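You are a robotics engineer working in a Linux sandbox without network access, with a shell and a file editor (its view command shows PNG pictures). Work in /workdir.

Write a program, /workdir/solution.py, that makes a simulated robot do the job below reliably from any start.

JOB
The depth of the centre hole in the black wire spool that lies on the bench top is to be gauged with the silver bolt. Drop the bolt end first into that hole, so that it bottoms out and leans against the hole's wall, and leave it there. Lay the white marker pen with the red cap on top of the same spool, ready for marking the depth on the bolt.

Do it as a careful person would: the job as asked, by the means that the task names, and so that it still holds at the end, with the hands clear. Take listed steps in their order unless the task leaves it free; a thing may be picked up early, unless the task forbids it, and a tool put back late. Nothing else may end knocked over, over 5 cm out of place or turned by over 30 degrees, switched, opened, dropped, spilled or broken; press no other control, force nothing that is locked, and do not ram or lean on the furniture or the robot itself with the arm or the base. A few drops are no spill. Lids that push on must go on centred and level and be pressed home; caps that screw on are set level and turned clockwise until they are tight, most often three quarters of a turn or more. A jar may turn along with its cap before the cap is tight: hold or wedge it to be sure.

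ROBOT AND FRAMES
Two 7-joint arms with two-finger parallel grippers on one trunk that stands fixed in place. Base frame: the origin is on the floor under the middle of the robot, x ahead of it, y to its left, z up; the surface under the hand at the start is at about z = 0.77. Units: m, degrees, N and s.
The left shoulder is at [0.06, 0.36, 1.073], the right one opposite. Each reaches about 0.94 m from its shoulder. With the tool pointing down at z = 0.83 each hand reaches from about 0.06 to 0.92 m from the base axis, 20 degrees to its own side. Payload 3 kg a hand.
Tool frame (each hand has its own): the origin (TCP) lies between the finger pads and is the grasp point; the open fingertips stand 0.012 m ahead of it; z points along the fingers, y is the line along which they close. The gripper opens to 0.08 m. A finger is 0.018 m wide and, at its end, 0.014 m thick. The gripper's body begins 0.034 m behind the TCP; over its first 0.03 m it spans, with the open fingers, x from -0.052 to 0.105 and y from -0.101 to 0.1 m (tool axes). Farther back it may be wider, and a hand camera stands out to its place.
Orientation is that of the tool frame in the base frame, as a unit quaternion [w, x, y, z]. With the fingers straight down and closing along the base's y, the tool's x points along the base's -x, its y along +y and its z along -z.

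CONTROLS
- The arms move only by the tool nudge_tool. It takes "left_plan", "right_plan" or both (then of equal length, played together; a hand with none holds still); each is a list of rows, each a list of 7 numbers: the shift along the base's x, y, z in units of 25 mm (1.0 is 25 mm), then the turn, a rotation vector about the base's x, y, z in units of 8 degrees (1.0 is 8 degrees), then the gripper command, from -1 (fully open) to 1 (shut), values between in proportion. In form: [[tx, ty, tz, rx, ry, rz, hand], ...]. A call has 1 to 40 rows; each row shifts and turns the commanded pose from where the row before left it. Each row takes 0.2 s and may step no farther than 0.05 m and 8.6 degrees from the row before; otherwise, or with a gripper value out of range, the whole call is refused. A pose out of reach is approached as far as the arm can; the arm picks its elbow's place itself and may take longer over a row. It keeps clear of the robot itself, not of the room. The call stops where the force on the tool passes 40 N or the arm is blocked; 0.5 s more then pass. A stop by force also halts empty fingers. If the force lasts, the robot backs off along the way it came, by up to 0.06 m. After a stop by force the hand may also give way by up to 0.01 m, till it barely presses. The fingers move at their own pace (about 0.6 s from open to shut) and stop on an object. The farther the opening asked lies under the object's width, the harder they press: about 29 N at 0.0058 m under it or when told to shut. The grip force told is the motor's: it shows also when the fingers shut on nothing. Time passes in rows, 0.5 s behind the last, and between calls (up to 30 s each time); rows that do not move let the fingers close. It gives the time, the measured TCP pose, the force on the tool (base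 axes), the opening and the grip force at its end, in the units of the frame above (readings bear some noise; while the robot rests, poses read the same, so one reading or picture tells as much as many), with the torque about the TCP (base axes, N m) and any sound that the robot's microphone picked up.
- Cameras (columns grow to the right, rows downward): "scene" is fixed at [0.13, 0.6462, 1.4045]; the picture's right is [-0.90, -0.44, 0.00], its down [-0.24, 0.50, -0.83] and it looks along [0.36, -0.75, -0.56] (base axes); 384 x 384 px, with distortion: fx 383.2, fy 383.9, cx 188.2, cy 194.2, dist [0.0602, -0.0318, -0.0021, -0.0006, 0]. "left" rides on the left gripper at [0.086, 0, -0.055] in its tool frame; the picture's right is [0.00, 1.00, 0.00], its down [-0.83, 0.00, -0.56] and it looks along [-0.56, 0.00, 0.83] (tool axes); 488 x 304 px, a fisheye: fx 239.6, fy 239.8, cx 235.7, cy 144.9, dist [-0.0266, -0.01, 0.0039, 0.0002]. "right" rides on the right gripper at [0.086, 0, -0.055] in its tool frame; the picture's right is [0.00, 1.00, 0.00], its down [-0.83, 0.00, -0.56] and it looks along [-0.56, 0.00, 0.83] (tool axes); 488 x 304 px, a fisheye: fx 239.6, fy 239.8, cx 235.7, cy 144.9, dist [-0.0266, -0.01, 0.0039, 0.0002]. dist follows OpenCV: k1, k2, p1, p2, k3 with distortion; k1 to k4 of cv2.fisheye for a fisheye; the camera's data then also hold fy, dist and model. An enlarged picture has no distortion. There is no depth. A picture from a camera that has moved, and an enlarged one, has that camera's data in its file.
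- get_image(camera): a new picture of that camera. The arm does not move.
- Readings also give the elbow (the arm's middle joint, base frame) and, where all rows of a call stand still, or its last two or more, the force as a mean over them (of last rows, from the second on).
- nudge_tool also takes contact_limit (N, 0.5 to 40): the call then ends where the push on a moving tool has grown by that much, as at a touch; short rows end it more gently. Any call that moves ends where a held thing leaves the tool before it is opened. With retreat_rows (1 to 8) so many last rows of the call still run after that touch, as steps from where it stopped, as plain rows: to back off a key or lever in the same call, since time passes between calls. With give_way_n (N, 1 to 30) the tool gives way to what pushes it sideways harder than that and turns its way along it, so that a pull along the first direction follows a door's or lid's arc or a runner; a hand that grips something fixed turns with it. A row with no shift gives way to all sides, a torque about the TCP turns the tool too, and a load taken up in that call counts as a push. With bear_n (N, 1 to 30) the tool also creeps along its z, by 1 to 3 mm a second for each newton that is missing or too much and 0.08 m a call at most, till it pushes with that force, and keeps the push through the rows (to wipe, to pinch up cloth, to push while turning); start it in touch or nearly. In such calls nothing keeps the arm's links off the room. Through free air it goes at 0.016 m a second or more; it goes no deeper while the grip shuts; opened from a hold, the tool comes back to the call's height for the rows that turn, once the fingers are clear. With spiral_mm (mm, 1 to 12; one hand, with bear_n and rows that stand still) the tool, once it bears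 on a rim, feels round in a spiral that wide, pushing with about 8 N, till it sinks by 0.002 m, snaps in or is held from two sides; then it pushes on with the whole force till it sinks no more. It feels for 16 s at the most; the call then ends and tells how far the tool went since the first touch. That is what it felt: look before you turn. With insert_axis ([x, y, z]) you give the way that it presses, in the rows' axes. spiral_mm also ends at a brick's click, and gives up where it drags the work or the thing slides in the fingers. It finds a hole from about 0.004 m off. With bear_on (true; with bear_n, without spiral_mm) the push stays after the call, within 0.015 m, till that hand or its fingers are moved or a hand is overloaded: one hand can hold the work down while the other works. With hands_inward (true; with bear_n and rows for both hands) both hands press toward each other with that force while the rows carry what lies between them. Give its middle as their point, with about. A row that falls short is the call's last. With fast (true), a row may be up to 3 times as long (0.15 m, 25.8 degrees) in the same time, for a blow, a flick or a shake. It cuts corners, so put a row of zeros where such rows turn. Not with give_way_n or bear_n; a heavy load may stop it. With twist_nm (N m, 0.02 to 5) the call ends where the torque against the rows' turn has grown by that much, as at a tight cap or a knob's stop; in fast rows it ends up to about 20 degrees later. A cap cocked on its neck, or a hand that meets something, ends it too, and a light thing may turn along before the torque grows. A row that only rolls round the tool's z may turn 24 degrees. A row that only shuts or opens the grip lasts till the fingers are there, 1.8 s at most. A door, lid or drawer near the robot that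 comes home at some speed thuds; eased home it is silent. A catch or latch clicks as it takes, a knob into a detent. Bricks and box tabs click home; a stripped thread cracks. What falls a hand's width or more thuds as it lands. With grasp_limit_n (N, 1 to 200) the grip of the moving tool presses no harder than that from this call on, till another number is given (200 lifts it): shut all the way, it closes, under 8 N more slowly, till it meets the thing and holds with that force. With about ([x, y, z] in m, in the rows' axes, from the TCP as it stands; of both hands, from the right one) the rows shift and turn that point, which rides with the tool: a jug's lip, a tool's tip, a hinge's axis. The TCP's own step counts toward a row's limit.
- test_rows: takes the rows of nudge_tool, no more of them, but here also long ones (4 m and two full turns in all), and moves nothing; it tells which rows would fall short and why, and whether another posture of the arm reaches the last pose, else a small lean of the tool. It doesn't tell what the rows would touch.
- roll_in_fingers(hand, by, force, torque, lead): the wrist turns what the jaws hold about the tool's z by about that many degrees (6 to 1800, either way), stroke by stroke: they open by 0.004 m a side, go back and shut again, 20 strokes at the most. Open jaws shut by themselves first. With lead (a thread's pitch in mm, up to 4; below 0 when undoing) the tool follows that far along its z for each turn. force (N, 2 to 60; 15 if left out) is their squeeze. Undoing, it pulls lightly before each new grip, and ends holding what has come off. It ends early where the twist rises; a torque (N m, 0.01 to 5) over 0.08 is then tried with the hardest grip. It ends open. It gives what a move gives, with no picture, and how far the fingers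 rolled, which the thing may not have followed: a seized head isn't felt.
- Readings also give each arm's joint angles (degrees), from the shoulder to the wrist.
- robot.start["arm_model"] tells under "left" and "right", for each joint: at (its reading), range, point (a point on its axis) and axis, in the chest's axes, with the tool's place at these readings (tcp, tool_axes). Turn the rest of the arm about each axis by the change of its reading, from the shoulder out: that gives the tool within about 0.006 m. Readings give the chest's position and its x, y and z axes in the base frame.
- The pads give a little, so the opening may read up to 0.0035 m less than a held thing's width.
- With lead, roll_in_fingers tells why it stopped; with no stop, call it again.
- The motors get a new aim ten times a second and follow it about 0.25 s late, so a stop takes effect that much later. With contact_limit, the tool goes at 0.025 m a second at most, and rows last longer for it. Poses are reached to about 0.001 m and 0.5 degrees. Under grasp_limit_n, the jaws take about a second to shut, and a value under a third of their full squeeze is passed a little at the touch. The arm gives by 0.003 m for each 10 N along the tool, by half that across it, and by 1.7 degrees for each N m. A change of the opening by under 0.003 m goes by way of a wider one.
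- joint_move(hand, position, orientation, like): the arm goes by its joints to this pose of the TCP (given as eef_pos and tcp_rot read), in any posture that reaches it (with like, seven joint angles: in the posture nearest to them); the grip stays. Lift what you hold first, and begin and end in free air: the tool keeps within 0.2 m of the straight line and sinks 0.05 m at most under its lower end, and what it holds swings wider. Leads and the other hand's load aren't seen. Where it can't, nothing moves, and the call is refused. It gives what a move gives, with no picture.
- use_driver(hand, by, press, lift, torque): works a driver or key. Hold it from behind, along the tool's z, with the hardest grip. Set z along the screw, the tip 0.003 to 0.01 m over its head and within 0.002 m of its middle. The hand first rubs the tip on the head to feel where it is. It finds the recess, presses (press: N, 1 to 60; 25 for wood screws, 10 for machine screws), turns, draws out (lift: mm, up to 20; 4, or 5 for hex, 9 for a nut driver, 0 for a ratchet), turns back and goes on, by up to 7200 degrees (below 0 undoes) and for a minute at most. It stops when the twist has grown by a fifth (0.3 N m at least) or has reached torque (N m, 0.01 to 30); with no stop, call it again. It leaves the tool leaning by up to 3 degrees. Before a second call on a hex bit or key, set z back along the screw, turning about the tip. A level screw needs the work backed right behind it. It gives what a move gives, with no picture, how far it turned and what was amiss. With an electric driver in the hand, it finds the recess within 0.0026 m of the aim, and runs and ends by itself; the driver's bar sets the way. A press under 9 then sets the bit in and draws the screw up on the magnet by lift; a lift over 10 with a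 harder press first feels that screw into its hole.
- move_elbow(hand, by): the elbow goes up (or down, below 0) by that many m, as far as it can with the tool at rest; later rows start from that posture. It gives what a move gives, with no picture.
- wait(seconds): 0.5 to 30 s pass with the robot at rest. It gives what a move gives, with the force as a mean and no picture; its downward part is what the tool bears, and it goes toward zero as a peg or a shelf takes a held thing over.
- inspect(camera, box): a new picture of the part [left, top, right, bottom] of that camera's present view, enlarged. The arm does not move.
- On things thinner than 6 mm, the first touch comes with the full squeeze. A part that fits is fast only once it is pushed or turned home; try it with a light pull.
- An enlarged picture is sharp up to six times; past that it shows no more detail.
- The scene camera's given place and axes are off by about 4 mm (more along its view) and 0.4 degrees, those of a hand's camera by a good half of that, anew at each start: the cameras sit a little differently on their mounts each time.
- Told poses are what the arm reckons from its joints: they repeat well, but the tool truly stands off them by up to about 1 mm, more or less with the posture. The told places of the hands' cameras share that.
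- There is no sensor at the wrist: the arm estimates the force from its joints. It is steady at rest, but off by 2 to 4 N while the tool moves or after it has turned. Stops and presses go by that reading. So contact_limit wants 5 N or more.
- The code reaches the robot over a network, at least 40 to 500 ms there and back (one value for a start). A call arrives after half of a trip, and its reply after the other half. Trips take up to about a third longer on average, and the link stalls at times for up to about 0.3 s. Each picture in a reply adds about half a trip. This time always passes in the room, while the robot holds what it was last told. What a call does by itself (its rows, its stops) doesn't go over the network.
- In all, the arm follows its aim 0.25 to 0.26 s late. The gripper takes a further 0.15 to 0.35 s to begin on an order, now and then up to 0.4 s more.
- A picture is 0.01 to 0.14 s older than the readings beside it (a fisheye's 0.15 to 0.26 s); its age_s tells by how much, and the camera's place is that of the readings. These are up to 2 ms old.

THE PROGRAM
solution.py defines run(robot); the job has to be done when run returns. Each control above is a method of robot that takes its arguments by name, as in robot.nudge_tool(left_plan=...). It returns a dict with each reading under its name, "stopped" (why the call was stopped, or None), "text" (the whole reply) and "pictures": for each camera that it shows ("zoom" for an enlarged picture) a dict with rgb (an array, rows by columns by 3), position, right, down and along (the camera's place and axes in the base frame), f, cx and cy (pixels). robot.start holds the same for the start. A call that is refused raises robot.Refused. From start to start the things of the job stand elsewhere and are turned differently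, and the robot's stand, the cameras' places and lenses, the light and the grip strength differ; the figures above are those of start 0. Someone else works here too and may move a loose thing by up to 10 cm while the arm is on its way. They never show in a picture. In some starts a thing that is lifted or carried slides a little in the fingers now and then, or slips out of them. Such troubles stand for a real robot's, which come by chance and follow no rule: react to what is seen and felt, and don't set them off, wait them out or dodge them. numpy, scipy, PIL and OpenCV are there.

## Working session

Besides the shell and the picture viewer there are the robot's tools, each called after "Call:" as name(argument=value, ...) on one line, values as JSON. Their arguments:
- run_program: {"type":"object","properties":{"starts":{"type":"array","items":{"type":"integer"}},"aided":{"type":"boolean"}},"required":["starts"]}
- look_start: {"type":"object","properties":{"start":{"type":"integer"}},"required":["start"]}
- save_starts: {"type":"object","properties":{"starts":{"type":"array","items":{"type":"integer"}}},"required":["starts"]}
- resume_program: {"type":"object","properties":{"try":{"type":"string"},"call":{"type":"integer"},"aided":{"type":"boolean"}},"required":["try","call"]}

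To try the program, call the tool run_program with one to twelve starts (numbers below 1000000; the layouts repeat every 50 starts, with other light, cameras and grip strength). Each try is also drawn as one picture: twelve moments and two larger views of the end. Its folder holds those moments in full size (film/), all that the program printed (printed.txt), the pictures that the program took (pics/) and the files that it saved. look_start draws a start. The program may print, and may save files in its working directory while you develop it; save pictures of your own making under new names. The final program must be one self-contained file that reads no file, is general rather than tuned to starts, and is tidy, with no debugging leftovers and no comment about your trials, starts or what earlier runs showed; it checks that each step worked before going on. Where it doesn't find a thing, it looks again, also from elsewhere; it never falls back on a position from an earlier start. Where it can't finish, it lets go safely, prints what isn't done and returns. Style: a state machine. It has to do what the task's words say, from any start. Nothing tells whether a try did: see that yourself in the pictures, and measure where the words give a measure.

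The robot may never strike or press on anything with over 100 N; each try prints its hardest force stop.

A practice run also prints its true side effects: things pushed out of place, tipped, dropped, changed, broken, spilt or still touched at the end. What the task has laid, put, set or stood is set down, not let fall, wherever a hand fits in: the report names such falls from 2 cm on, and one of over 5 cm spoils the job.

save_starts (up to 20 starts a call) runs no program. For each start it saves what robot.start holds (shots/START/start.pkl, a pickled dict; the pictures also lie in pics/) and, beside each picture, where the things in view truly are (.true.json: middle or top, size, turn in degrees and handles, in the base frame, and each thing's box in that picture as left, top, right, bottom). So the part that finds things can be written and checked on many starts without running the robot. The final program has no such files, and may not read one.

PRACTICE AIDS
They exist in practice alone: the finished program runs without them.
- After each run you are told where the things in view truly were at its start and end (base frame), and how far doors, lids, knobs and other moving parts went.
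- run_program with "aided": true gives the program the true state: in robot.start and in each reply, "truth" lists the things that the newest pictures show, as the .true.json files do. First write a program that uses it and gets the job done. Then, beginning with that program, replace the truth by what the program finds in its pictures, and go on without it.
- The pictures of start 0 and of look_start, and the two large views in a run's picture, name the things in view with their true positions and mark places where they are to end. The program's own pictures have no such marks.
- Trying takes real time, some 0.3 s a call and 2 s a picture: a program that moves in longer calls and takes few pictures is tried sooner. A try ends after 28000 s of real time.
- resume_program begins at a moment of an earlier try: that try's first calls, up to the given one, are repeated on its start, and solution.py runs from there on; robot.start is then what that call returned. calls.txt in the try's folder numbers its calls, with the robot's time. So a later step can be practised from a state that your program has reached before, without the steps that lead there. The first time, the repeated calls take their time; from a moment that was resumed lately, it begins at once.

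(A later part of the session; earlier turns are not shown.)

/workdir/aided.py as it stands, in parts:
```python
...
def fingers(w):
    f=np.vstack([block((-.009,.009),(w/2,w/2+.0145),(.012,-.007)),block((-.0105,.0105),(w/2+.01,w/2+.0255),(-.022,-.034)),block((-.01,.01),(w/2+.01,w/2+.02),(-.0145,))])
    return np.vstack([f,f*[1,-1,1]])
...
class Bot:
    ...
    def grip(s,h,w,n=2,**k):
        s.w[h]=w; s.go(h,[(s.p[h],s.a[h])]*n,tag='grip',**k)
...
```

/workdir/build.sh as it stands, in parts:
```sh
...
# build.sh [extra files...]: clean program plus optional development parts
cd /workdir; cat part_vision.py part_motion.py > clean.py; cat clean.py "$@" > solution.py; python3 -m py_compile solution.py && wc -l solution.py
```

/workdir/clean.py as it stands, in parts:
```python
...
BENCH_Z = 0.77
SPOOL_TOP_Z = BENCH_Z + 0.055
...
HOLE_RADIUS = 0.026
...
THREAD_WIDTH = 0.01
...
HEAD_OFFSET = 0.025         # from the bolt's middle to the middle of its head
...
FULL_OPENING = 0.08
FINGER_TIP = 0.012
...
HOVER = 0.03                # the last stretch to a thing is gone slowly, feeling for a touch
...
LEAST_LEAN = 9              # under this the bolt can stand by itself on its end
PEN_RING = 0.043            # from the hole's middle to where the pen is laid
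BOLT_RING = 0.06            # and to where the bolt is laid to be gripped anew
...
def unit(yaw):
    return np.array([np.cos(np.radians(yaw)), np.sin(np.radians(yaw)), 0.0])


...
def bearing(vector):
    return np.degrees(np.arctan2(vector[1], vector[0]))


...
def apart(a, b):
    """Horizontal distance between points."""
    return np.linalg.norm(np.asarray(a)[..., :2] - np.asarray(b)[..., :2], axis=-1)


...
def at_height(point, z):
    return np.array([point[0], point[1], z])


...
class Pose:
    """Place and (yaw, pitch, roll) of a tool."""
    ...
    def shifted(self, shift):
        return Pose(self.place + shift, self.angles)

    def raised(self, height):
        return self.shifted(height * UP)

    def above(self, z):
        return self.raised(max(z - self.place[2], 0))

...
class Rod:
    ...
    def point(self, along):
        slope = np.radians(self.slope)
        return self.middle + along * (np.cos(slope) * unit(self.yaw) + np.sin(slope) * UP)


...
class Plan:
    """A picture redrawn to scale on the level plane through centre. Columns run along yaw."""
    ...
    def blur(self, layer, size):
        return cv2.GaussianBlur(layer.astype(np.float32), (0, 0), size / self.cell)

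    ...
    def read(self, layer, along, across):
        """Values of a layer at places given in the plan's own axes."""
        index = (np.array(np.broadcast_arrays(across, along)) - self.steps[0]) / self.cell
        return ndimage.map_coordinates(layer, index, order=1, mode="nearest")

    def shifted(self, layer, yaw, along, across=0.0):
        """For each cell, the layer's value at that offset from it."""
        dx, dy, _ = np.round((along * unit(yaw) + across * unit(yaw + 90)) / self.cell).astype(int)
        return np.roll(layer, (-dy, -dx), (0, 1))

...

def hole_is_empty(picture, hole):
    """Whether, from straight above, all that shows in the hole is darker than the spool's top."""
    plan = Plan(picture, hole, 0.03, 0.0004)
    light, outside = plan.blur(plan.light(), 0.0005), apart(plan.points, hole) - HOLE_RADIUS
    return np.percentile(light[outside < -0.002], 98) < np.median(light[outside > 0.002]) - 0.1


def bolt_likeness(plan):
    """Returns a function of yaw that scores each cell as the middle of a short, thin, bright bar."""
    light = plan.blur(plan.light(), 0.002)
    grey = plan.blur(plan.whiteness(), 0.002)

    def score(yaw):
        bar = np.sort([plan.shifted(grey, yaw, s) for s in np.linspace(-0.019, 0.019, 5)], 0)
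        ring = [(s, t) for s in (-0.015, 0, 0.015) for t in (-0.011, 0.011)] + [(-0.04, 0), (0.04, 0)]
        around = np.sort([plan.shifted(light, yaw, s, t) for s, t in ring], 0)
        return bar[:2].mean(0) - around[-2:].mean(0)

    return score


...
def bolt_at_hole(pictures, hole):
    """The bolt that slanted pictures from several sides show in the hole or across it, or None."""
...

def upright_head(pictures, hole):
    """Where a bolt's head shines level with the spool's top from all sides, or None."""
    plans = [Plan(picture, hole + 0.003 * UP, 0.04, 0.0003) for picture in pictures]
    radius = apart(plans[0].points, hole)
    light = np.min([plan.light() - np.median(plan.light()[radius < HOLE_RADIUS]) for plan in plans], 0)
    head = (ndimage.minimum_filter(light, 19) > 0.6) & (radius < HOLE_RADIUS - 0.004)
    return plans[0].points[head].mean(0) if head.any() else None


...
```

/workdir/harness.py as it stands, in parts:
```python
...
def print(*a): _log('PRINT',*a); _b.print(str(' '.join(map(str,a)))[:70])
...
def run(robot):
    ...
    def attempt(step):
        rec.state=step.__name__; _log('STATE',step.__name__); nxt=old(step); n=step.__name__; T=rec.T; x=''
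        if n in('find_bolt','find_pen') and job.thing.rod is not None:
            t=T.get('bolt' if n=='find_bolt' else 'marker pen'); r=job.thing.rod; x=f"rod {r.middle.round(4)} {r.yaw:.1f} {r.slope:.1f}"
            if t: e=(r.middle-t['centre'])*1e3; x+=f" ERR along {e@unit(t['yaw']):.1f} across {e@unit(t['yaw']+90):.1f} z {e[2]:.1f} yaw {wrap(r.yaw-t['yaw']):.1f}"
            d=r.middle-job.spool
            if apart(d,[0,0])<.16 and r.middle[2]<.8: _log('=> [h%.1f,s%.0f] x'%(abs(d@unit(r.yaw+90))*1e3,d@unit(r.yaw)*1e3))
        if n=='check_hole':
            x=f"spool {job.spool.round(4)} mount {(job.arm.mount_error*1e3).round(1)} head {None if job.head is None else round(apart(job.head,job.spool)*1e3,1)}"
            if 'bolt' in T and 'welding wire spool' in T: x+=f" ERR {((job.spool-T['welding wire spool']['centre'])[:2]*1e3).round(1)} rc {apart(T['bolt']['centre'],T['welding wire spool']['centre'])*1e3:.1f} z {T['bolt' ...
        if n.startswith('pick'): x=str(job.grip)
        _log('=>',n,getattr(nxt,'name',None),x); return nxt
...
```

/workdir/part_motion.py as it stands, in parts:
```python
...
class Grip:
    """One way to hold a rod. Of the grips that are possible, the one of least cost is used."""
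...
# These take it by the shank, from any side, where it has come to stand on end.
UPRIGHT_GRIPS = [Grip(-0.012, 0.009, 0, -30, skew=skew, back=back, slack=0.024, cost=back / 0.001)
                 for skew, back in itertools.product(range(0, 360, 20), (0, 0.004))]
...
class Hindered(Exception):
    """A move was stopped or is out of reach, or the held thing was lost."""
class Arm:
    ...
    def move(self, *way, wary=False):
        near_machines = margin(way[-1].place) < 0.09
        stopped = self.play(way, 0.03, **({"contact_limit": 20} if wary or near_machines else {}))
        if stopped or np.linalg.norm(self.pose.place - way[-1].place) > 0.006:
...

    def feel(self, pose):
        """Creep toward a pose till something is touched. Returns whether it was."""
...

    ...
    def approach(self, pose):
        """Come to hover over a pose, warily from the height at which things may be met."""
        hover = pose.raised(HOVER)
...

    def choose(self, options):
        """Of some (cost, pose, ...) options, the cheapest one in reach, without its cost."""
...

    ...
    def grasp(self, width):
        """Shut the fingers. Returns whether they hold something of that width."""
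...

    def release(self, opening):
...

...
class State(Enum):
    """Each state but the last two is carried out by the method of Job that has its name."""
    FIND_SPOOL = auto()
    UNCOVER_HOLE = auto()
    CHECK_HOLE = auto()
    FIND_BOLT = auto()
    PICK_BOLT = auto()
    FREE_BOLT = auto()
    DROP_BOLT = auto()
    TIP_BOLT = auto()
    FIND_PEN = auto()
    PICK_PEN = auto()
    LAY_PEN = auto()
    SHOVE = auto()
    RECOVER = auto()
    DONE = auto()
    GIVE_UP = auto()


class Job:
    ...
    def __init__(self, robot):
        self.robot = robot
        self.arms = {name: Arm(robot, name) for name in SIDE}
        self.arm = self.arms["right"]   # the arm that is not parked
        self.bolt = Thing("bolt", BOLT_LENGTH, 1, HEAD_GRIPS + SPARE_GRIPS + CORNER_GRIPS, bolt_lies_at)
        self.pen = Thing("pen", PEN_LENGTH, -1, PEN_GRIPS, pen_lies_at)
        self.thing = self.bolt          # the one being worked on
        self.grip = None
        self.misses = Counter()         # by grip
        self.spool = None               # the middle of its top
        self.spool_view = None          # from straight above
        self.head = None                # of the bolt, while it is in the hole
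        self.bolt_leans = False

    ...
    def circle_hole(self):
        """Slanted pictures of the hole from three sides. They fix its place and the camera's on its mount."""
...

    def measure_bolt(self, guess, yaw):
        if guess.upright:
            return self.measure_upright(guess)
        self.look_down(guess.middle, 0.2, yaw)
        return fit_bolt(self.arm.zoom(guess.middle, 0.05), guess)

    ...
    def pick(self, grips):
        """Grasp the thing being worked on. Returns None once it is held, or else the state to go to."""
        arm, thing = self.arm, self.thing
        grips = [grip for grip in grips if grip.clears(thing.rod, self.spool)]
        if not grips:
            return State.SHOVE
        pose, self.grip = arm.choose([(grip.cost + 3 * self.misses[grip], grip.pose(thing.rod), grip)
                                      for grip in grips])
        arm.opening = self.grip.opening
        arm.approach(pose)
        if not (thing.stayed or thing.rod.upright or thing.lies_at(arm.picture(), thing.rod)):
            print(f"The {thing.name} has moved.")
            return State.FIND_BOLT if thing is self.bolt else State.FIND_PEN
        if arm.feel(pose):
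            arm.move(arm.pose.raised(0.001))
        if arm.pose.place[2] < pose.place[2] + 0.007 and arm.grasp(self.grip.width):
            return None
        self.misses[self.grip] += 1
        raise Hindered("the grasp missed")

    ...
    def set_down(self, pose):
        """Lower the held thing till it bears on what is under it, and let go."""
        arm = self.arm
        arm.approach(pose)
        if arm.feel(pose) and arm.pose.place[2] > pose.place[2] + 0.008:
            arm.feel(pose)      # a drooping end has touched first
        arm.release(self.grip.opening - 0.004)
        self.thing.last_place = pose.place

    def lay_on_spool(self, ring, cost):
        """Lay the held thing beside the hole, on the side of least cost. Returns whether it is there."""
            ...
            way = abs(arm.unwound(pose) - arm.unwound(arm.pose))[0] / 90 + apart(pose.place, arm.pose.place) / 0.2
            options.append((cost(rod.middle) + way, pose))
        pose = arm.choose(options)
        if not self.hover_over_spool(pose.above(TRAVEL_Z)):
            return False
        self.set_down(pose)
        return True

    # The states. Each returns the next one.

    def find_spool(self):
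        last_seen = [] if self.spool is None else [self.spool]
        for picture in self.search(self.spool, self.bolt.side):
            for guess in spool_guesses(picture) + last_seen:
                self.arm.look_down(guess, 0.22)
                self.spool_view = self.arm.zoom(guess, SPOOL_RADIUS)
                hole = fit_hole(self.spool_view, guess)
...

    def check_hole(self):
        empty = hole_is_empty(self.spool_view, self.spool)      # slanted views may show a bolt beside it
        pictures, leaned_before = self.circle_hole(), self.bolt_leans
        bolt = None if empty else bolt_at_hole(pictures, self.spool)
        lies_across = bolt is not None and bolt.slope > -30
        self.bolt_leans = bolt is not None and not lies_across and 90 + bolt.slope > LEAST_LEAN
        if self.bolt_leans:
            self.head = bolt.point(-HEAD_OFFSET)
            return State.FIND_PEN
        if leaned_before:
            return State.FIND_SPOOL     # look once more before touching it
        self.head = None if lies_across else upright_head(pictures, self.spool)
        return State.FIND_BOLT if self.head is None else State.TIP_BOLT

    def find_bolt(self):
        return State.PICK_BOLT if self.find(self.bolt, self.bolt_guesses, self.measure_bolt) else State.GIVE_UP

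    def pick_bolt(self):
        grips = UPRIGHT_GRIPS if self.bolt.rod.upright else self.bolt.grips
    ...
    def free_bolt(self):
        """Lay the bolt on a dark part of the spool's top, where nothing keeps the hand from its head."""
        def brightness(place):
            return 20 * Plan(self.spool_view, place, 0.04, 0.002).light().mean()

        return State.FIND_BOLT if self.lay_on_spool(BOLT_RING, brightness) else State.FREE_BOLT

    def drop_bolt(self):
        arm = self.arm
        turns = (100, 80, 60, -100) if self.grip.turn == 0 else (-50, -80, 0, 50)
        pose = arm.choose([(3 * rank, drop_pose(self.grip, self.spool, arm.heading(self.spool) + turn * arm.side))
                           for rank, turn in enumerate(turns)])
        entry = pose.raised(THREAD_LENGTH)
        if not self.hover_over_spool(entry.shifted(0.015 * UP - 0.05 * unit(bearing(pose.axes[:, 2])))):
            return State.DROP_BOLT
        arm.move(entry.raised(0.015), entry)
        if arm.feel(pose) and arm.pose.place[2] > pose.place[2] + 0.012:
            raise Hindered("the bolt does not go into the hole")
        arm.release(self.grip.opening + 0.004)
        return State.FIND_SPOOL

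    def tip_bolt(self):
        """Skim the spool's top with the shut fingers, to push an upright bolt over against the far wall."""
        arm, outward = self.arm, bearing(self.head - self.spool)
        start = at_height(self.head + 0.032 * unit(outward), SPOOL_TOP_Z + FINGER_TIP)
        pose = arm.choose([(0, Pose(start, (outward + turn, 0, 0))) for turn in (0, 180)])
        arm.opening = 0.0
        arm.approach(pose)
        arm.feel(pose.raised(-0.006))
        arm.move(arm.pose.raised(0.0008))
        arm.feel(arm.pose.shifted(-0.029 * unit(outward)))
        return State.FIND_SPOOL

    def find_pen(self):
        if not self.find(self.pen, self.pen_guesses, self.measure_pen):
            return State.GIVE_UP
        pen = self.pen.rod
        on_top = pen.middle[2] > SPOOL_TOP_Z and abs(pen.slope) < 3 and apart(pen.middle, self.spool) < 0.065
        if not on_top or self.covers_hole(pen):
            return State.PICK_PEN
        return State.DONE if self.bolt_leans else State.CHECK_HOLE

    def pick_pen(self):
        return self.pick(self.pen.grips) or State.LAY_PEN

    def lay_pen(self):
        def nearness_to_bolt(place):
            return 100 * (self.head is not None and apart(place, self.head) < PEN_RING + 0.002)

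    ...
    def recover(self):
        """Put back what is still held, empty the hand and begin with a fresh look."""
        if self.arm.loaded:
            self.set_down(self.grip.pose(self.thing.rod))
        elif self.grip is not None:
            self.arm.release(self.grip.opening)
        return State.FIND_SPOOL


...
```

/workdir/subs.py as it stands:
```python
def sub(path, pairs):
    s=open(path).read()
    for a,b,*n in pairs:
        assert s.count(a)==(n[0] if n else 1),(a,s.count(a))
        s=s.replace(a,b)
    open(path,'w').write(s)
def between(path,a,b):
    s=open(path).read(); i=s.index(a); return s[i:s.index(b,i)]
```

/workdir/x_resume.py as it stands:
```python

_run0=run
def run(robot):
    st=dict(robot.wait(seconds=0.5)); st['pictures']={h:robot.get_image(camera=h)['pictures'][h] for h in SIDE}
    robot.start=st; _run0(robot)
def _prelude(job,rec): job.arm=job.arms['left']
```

```bash
cd /workdir && python3 - <<'E'
from subs import *
V,M='part_vision.py','part_motion.py'
s=open(V).read(); i=s.index('def upright_head'); tail=s[i:]; print(repr(tail[-120:]))
sub(V,[(between(V,'def hole_is_empty','def bolt_likeness'),''),
(tail.rstrip('\n'),'''def shine_in_hole(picture, hole):
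    """Offset and width of the widest patch in the hole that outshines the spool, seen from straight above."""
    plan = Plan(picture, hole, 0.03, 0.0004)
    light, radius = plan.blur(plan.light(), 0.0005), apart(plan.points, hole)
    inside = radius < HOLE_RADIUS - 0.001
    level = np.median(light[radius > HOLE_RADIUS + 0.002]) - 0.1
    if np.mean(light[inside] > level) < 0.015:
        return np.zeros(3), 0.0
    depth = ndimage.distance_transform_edt(inside & (light > max(level, light[inside].max() - 0.7)))
    return plan.points[depth > 0.9 * depth.max()].mean(0) - hole, 2 * depth.max() * plan.cell''')])
sub(M,[
('Grip(-0.012, 0.009, 0, -30','Grip(-0.007, 0.009, 0, -30'),
('    TIP_BOLT = auto()\n','    TIP_BOLT = auto()\n    PULL_BOLT = auto()\n'),
('''        self.misses = Counter()         # by grip
''','''        self.misses = Counter()         # by grip
        self.resting_pose = None        # where the held thing can be put down at any time
'''),
('self.head = None                # of the bolt, while it is in the hole','self.bolt_top = None            # while the bolt is in the hole'),
(between(M,'    def check_hole','    def find_bolt'),'''    def check_hole(self):
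        offset, shine = shine_in_hole(self.spool_view, self.spool)
        pictures, leaned_before = self.circle_hole(), self.bolt_leans
        bolt = bolt_at_hole(pictures, self.spool) if shine else None
        lean = 0 if bolt is None else 90 + bolt.slope
        upright = lean < LEAST_LEAN and shine > 0.7 * THREAD_WIDTH
        head_first = lean < 33 and 0.7 * THREAD_WIDTH < shine < 1.15 * THREAD_WIDTH
        self.bolt_leans = LEAST_LEAN <= lean < MOST_LEAN and not head_first
        self.bolt_top = bolt.point(-HEAD_OFFSET) if self.bolt_leans else self.spool + offset
        if self.bolt_leans:
            return State.FIND_PEN
        if leaned_before:
            return State.FIND_SPOOL     # look once more before touching it
        if head_first:
            return State.PULL_BOLT
        return State.TIP_BOLT if upright else State.FIND_BOLT

'''),
('''        arm.opening = self.grip.opening
        arm.approach(pose)
''','''        arm.opening, self.resting_pose = self.grip.opening, pose
        arm.approach(pose)
'''),
('self.set_down(self.grip.pose(self.thing.rod))','self.set_down(self.resting_pose)'),
('arm.release(self.grip.opening - 0.004)','arm.release(arm.width + 0.01)'),
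('''    # The states. Each''','''    def skim(self, point, yaw, opening):
        """Bring the fingertips to a hair above the level of the spool's top."""
        arm, place = self.arm, at_height(point, SPOOL_TOP_Z + FINGER_TIP)
        pose = arm.choose([(0, Pose(place, (yaw + turn, 0, 0))) for turn in (0, 180)])
        arm.opening = opening
        arm.approach(pose)
        arm.feel(pose.raised(-0.006))
        arm.move(arm.pose.raised(0.0008))

    # The states. Each'''),
('''    def measure_bolt(self''','''    def brightness(self, place):
        """Of the spool's top around a place, as a cost: the bolt shows best on a dark ground."""
        return 20 * Plan(self.spool_view, place, 0.04, 0.002).light().mean()

    def measure_bolt(self'''),
(between(M,'        """Lay the bolt on a dark part','    def drop_bolt'),'''        """Lay the bolt on the spool's top, where nothing keeps the hand from its head."""
        return State.FIND_BOLT if self.lay_on_spool(BOLT_RING, self.brightness) else State.FREE_BOLT

'''),
(between(M,'    def tip_bolt','    def find_pen'),'''    def tip_bolt(self):
        """Push an upright bolt over against the hole's far wall with the shut fingers."""
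        outward = bearing(self.bolt_top - self.spool)
        self.skim(self.bolt_top + 0.032 * unit(outward), outward, 0.0)
        self.arm.feel(self.arm.pose.shifted(-0.029 * unit(outward)))
        return State.FIND_SPOOL

    def pull_bolt(self):
        """Draw out a bolt that has gone in head first, and stand it beside the hole to be gripped anew."""
        arm, offset, self.thing = self.arm, self.bolt_top - self.spool, self.bolt
        self.skim(self.bolt_top, bearing(offset) + 90, THREAD_WIDTH + 0.01)
        arm.release(THREAD_WIDTH + 0.001)
        arm.feel(arm.pose.shifted(-offset))     # the fingers fit in only at the hole's middle
        arm.feel(Pose(self.spool, arm.pose.angles))
        place = min((self.spool + BOLT_RING * unit(side) for side in range(0, 360, 30)), key=self.brightness)
        lifted = arm.pose.raised(SPOOL_TOP_Z - BENCH_Z)
        self.resting_pose = lifted.shifted(place - self.spool).raised(-0.002)
        if not arm.grasp(THREAD_WIDTH):
            raise Hindered("the grasp missed")
        arm.move(lifted.raised(HOVER), wary=True)
        self.set_down(self.resting_pose)
        return State.FIND_BOLT

'''),
('''100 * (self.head is not None and apart(place, self.head) < PEN_RING + 0.002)''','''100 * (self.bolt_top is not None and apart(place, self.bolt_top) < PEN_RING + 0.002)'''),
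('''        elif self.grip is not None:
            self.arm.release(self.grip.opening)
''','''        elif self.arm.opening == 0:
            self.arm.release(min(self.arm.width + 0.014, FULL_OPENING))
'''),
])
sub(V,[('''PEN_RING = 0.043 ''','''MOST_LEAN = 60              # over this it lies across the hole
PEN_RING = 0.043 ''')])
E
sed -i 's/job\.head/job.bolt_top/g' harness.py; ./build.sh harness.py x_resume.py; wc -l clean.py; grep -n -m3 -E " 46[0-9]\.[0-9] s" runs/030_start14228/calls.txt;  grep -n -m3 -E " 26[0-9]\.[0-9] s" runs/028_start47/calls.txt; cat x_upright.py
```

```text
'ter(light, 19) > 0.6) & (radius < HOLE_RADIUS - 0.004)\n    return plans[0].points[head].mean(0) if head.any() else None\n'
1165 solution.py
1105 clean.py
217:217 461.3 s nudge_tool
218:218 461.4 s test_rows
219:219 465.1 s nudge_tool
115:115 265.0 s nudge_tool
116:116 265.2 s get_image
117:117 265.8 s test_rows
DROP_LEAN=1; DROP_OFFSET=float(np.random.default_rng().choice([0.0,.008,.013]))
def _prelude(job,rec):
    job.find_pen=lambda:State.DONE
    job.find_pen.__name__='stub'
    _log('=> OFFSET x',DROP_OFFSET)
```

```bash
cd /workdir && ls && cat build.sh && cat x_resume.py && cat harness.py && wc -l part_vision.py part_motion.py
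```

```text
__pycache__
a.png
aided.py
b.png
base.py
bolts.pkl
build.sh
clean.py
clean_v1.py
clean_v2.py
clean_v3.py
fin.py
harness.py
holes.pk
holes.py
ld.py
lg.py
m1.png
m2.png
mont.py
o.png
o2.png
o23.png
o24.png
o3.png
part_motion.py
part_motion_v3.py
part_vision.py
part_vision_v3.py
pics
pk.py
runs
shots
solution.py
start0
subs.py
summ.py
survey.py
t1.py
t10.py
t11.py
t12.py
t13.py
t14.py
t15.py
t16.py
t17.py
t18.py
t19.py
t2.py
t20.py
t21.py
t22.py
t23.pk
t23.py
t3.py
t4.py
t5.py
t6.py
t7.py
t8.py
t9.py
tv.py
x_cover.py
x_place.py
x_resume.py
x_side.py
x_stand.py
x_upright.py
#!/bin/bash
# build.sh [extra files...]: clean program plus optional development parts
cd /workdir; cat part_vision.py part_motion.py > clean.py; cat clean.py "$@" > solution.py; python3 -m py_compile solution.py && wc -l solution.py

_run0=run
def run(robot):
    st=dict(robot.wait(seconds=0.5)); st['pictures']={h:robot.get_image(camera=h)['pictures'][h] for h in SIDE}
    robot.start=st; _run0(robot)
def _prelude(job,rec): job.arm=job.arms['left']


# ---- development harness
import pickle as _pk, builtins as _b, traceback as _tb
_LOG=open('log.txt','w')
def _log(*a): _b.print(*a,file=_LOG,flush=True)
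def print(*a): _log('PRINT',*a); _b.print(str(' '.join(map(str,a)))[:70])
_bah=bolt_at_hole
def bolt_at_hole(*a):
    global thread_match
    M=[]; old=thread_match
    def thread_match(*x): M.append(old(*x)); return M[-1]
    r=_bah(*a); thread_match=old
    _log('LEAN',f"{round(90+r.slope) if r else ''}@{np.linalg.norm(M,axis=0).max():.2f}")
    return r
class _Rec:
    def __init__(s,r):
        s.r=r; s.Refused=r.Refused; s.start=r.start; s.st=r.start; s.T={}; s.n=0; s.state='start'; s.truth(r.start); s.job=None
    def truth(s,r):
        t=r.get('truth') or []
        for x in (t['things'] if isinstance(t,dict) else t): s.T[x['name']]=x
    def tr(s): return ' '.join(f"{n[:4]}{s.T[n]['centre']}y{s.T[n].get('yaw')}t{s.T[n].get('tilt')}" for n in('bolt','marker pen','welding wire spool') if n in s.T)
    def nudge_tool(s,**k):
        r=s.r.nudge_tool(**k); s.st=r; s.truth(r); h='left' if 'left_plan' in k else 'right'
        _log('  mv',r['clock'],h[0],len(k[h+'_plan']),'feel' if 'contact_limit' in k else '',r[h+'_eef_pos'],'w',r[h+'_gripper_width'],'F',r[h+'_contact_force'],[round(v) for v in r[h+'_joint angles']],(r['stopped'] or '')[:90],'|',s.tr())
        return r
    def test_rows(s,**k):
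        r=s.r.test_rows(**k)
        if 'every row is in reach' not in r['text']: _log('  test',r['text'][:200])
        return r
    def keep(s,r):
        s.truth(r); s.n+=1; j=s.job
        d=dict(r,st={k:v for k,v in s.st.items() if k!='pictures'},mount=j.arm.mount_error,spool=j.spool,allT=dict(s.T))
        _pk.dump(d,open(f'{s.n:03d}_{s.state}.pkl','wb')); _log('  pic',s.n,list(r['pictures'])[0]); return r
    def get_image(s,**k): return s.keep(s.r.get_image(**k))
    def inspect(s,**k): return s.keep(s.r.inspect(**k))
def run(robot):
    rec=_Rec(robot); job=Job(rec); rec.job=job; old=job.attempt
    def attempt(step):
        rec.state=step.__name__; _log('STATE',step.__name__); nxt=old(step); n=step.__name__; T=rec.T; x=''
        if n in('find_bolt','find_pen') and job.thing.rod is not None:
            t=T.get('bolt' if n=='find_bolt' else 'marker pen'); r=job.thing.rod; x=f"rod {r.middle.round(4)} {r.yaw:.1f} {r.slope:.1f}"
            if t: e=(r.middle-t['centre'])*1e3; x+=f" ERR along {e@unit(t['yaw']):.1f} across {e@unit(t['yaw']+90):.1f} z {e[2]:.1f} yaw {wrap(r.yaw-t['yaw']):.1f}"
            d=r.middle-job.spool
            if apart(d,[0,0])<.16 and r.middle[2]<.8: _log('=> [h%.1f,s%.0f] x'%(abs(d@unit(r.yaw+90))*1e3,d@unit(r.yaw)*1e3))
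        if n=='check_hole':
            x=f"spool {job.spool.round(4)} mount {(job.arm.mount_error*1e3).round(1)} head {None if job.bolt_top is None else round(apart(job.bolt_top,job.spool)*1e3,1)}"
            if 'bolt' in T and 'welding wire spool' in T: x+=f" ERR {((job.spool-T['welding wire spool']['centre'])[:2]*1e3).round(1)} rc {apart(T['bolt']['centre'],T['welding wire spool']['centre'])*1e3:.1f} z {T['bolt']['centre'][2]}"
        if n.startswith('pick'): x=str(job.grip)
        _log('=>',n,getattr(nxt,'name',None),x); return nxt
    job.attempt=attempt
    if '_prelude' in globals(): _prelude(job,rec)
    try: job.run()
    except Exception: _log(_tb.format_exc()); raise
  513 part_vision.py
  592 part_motion.py
 1105 total
```

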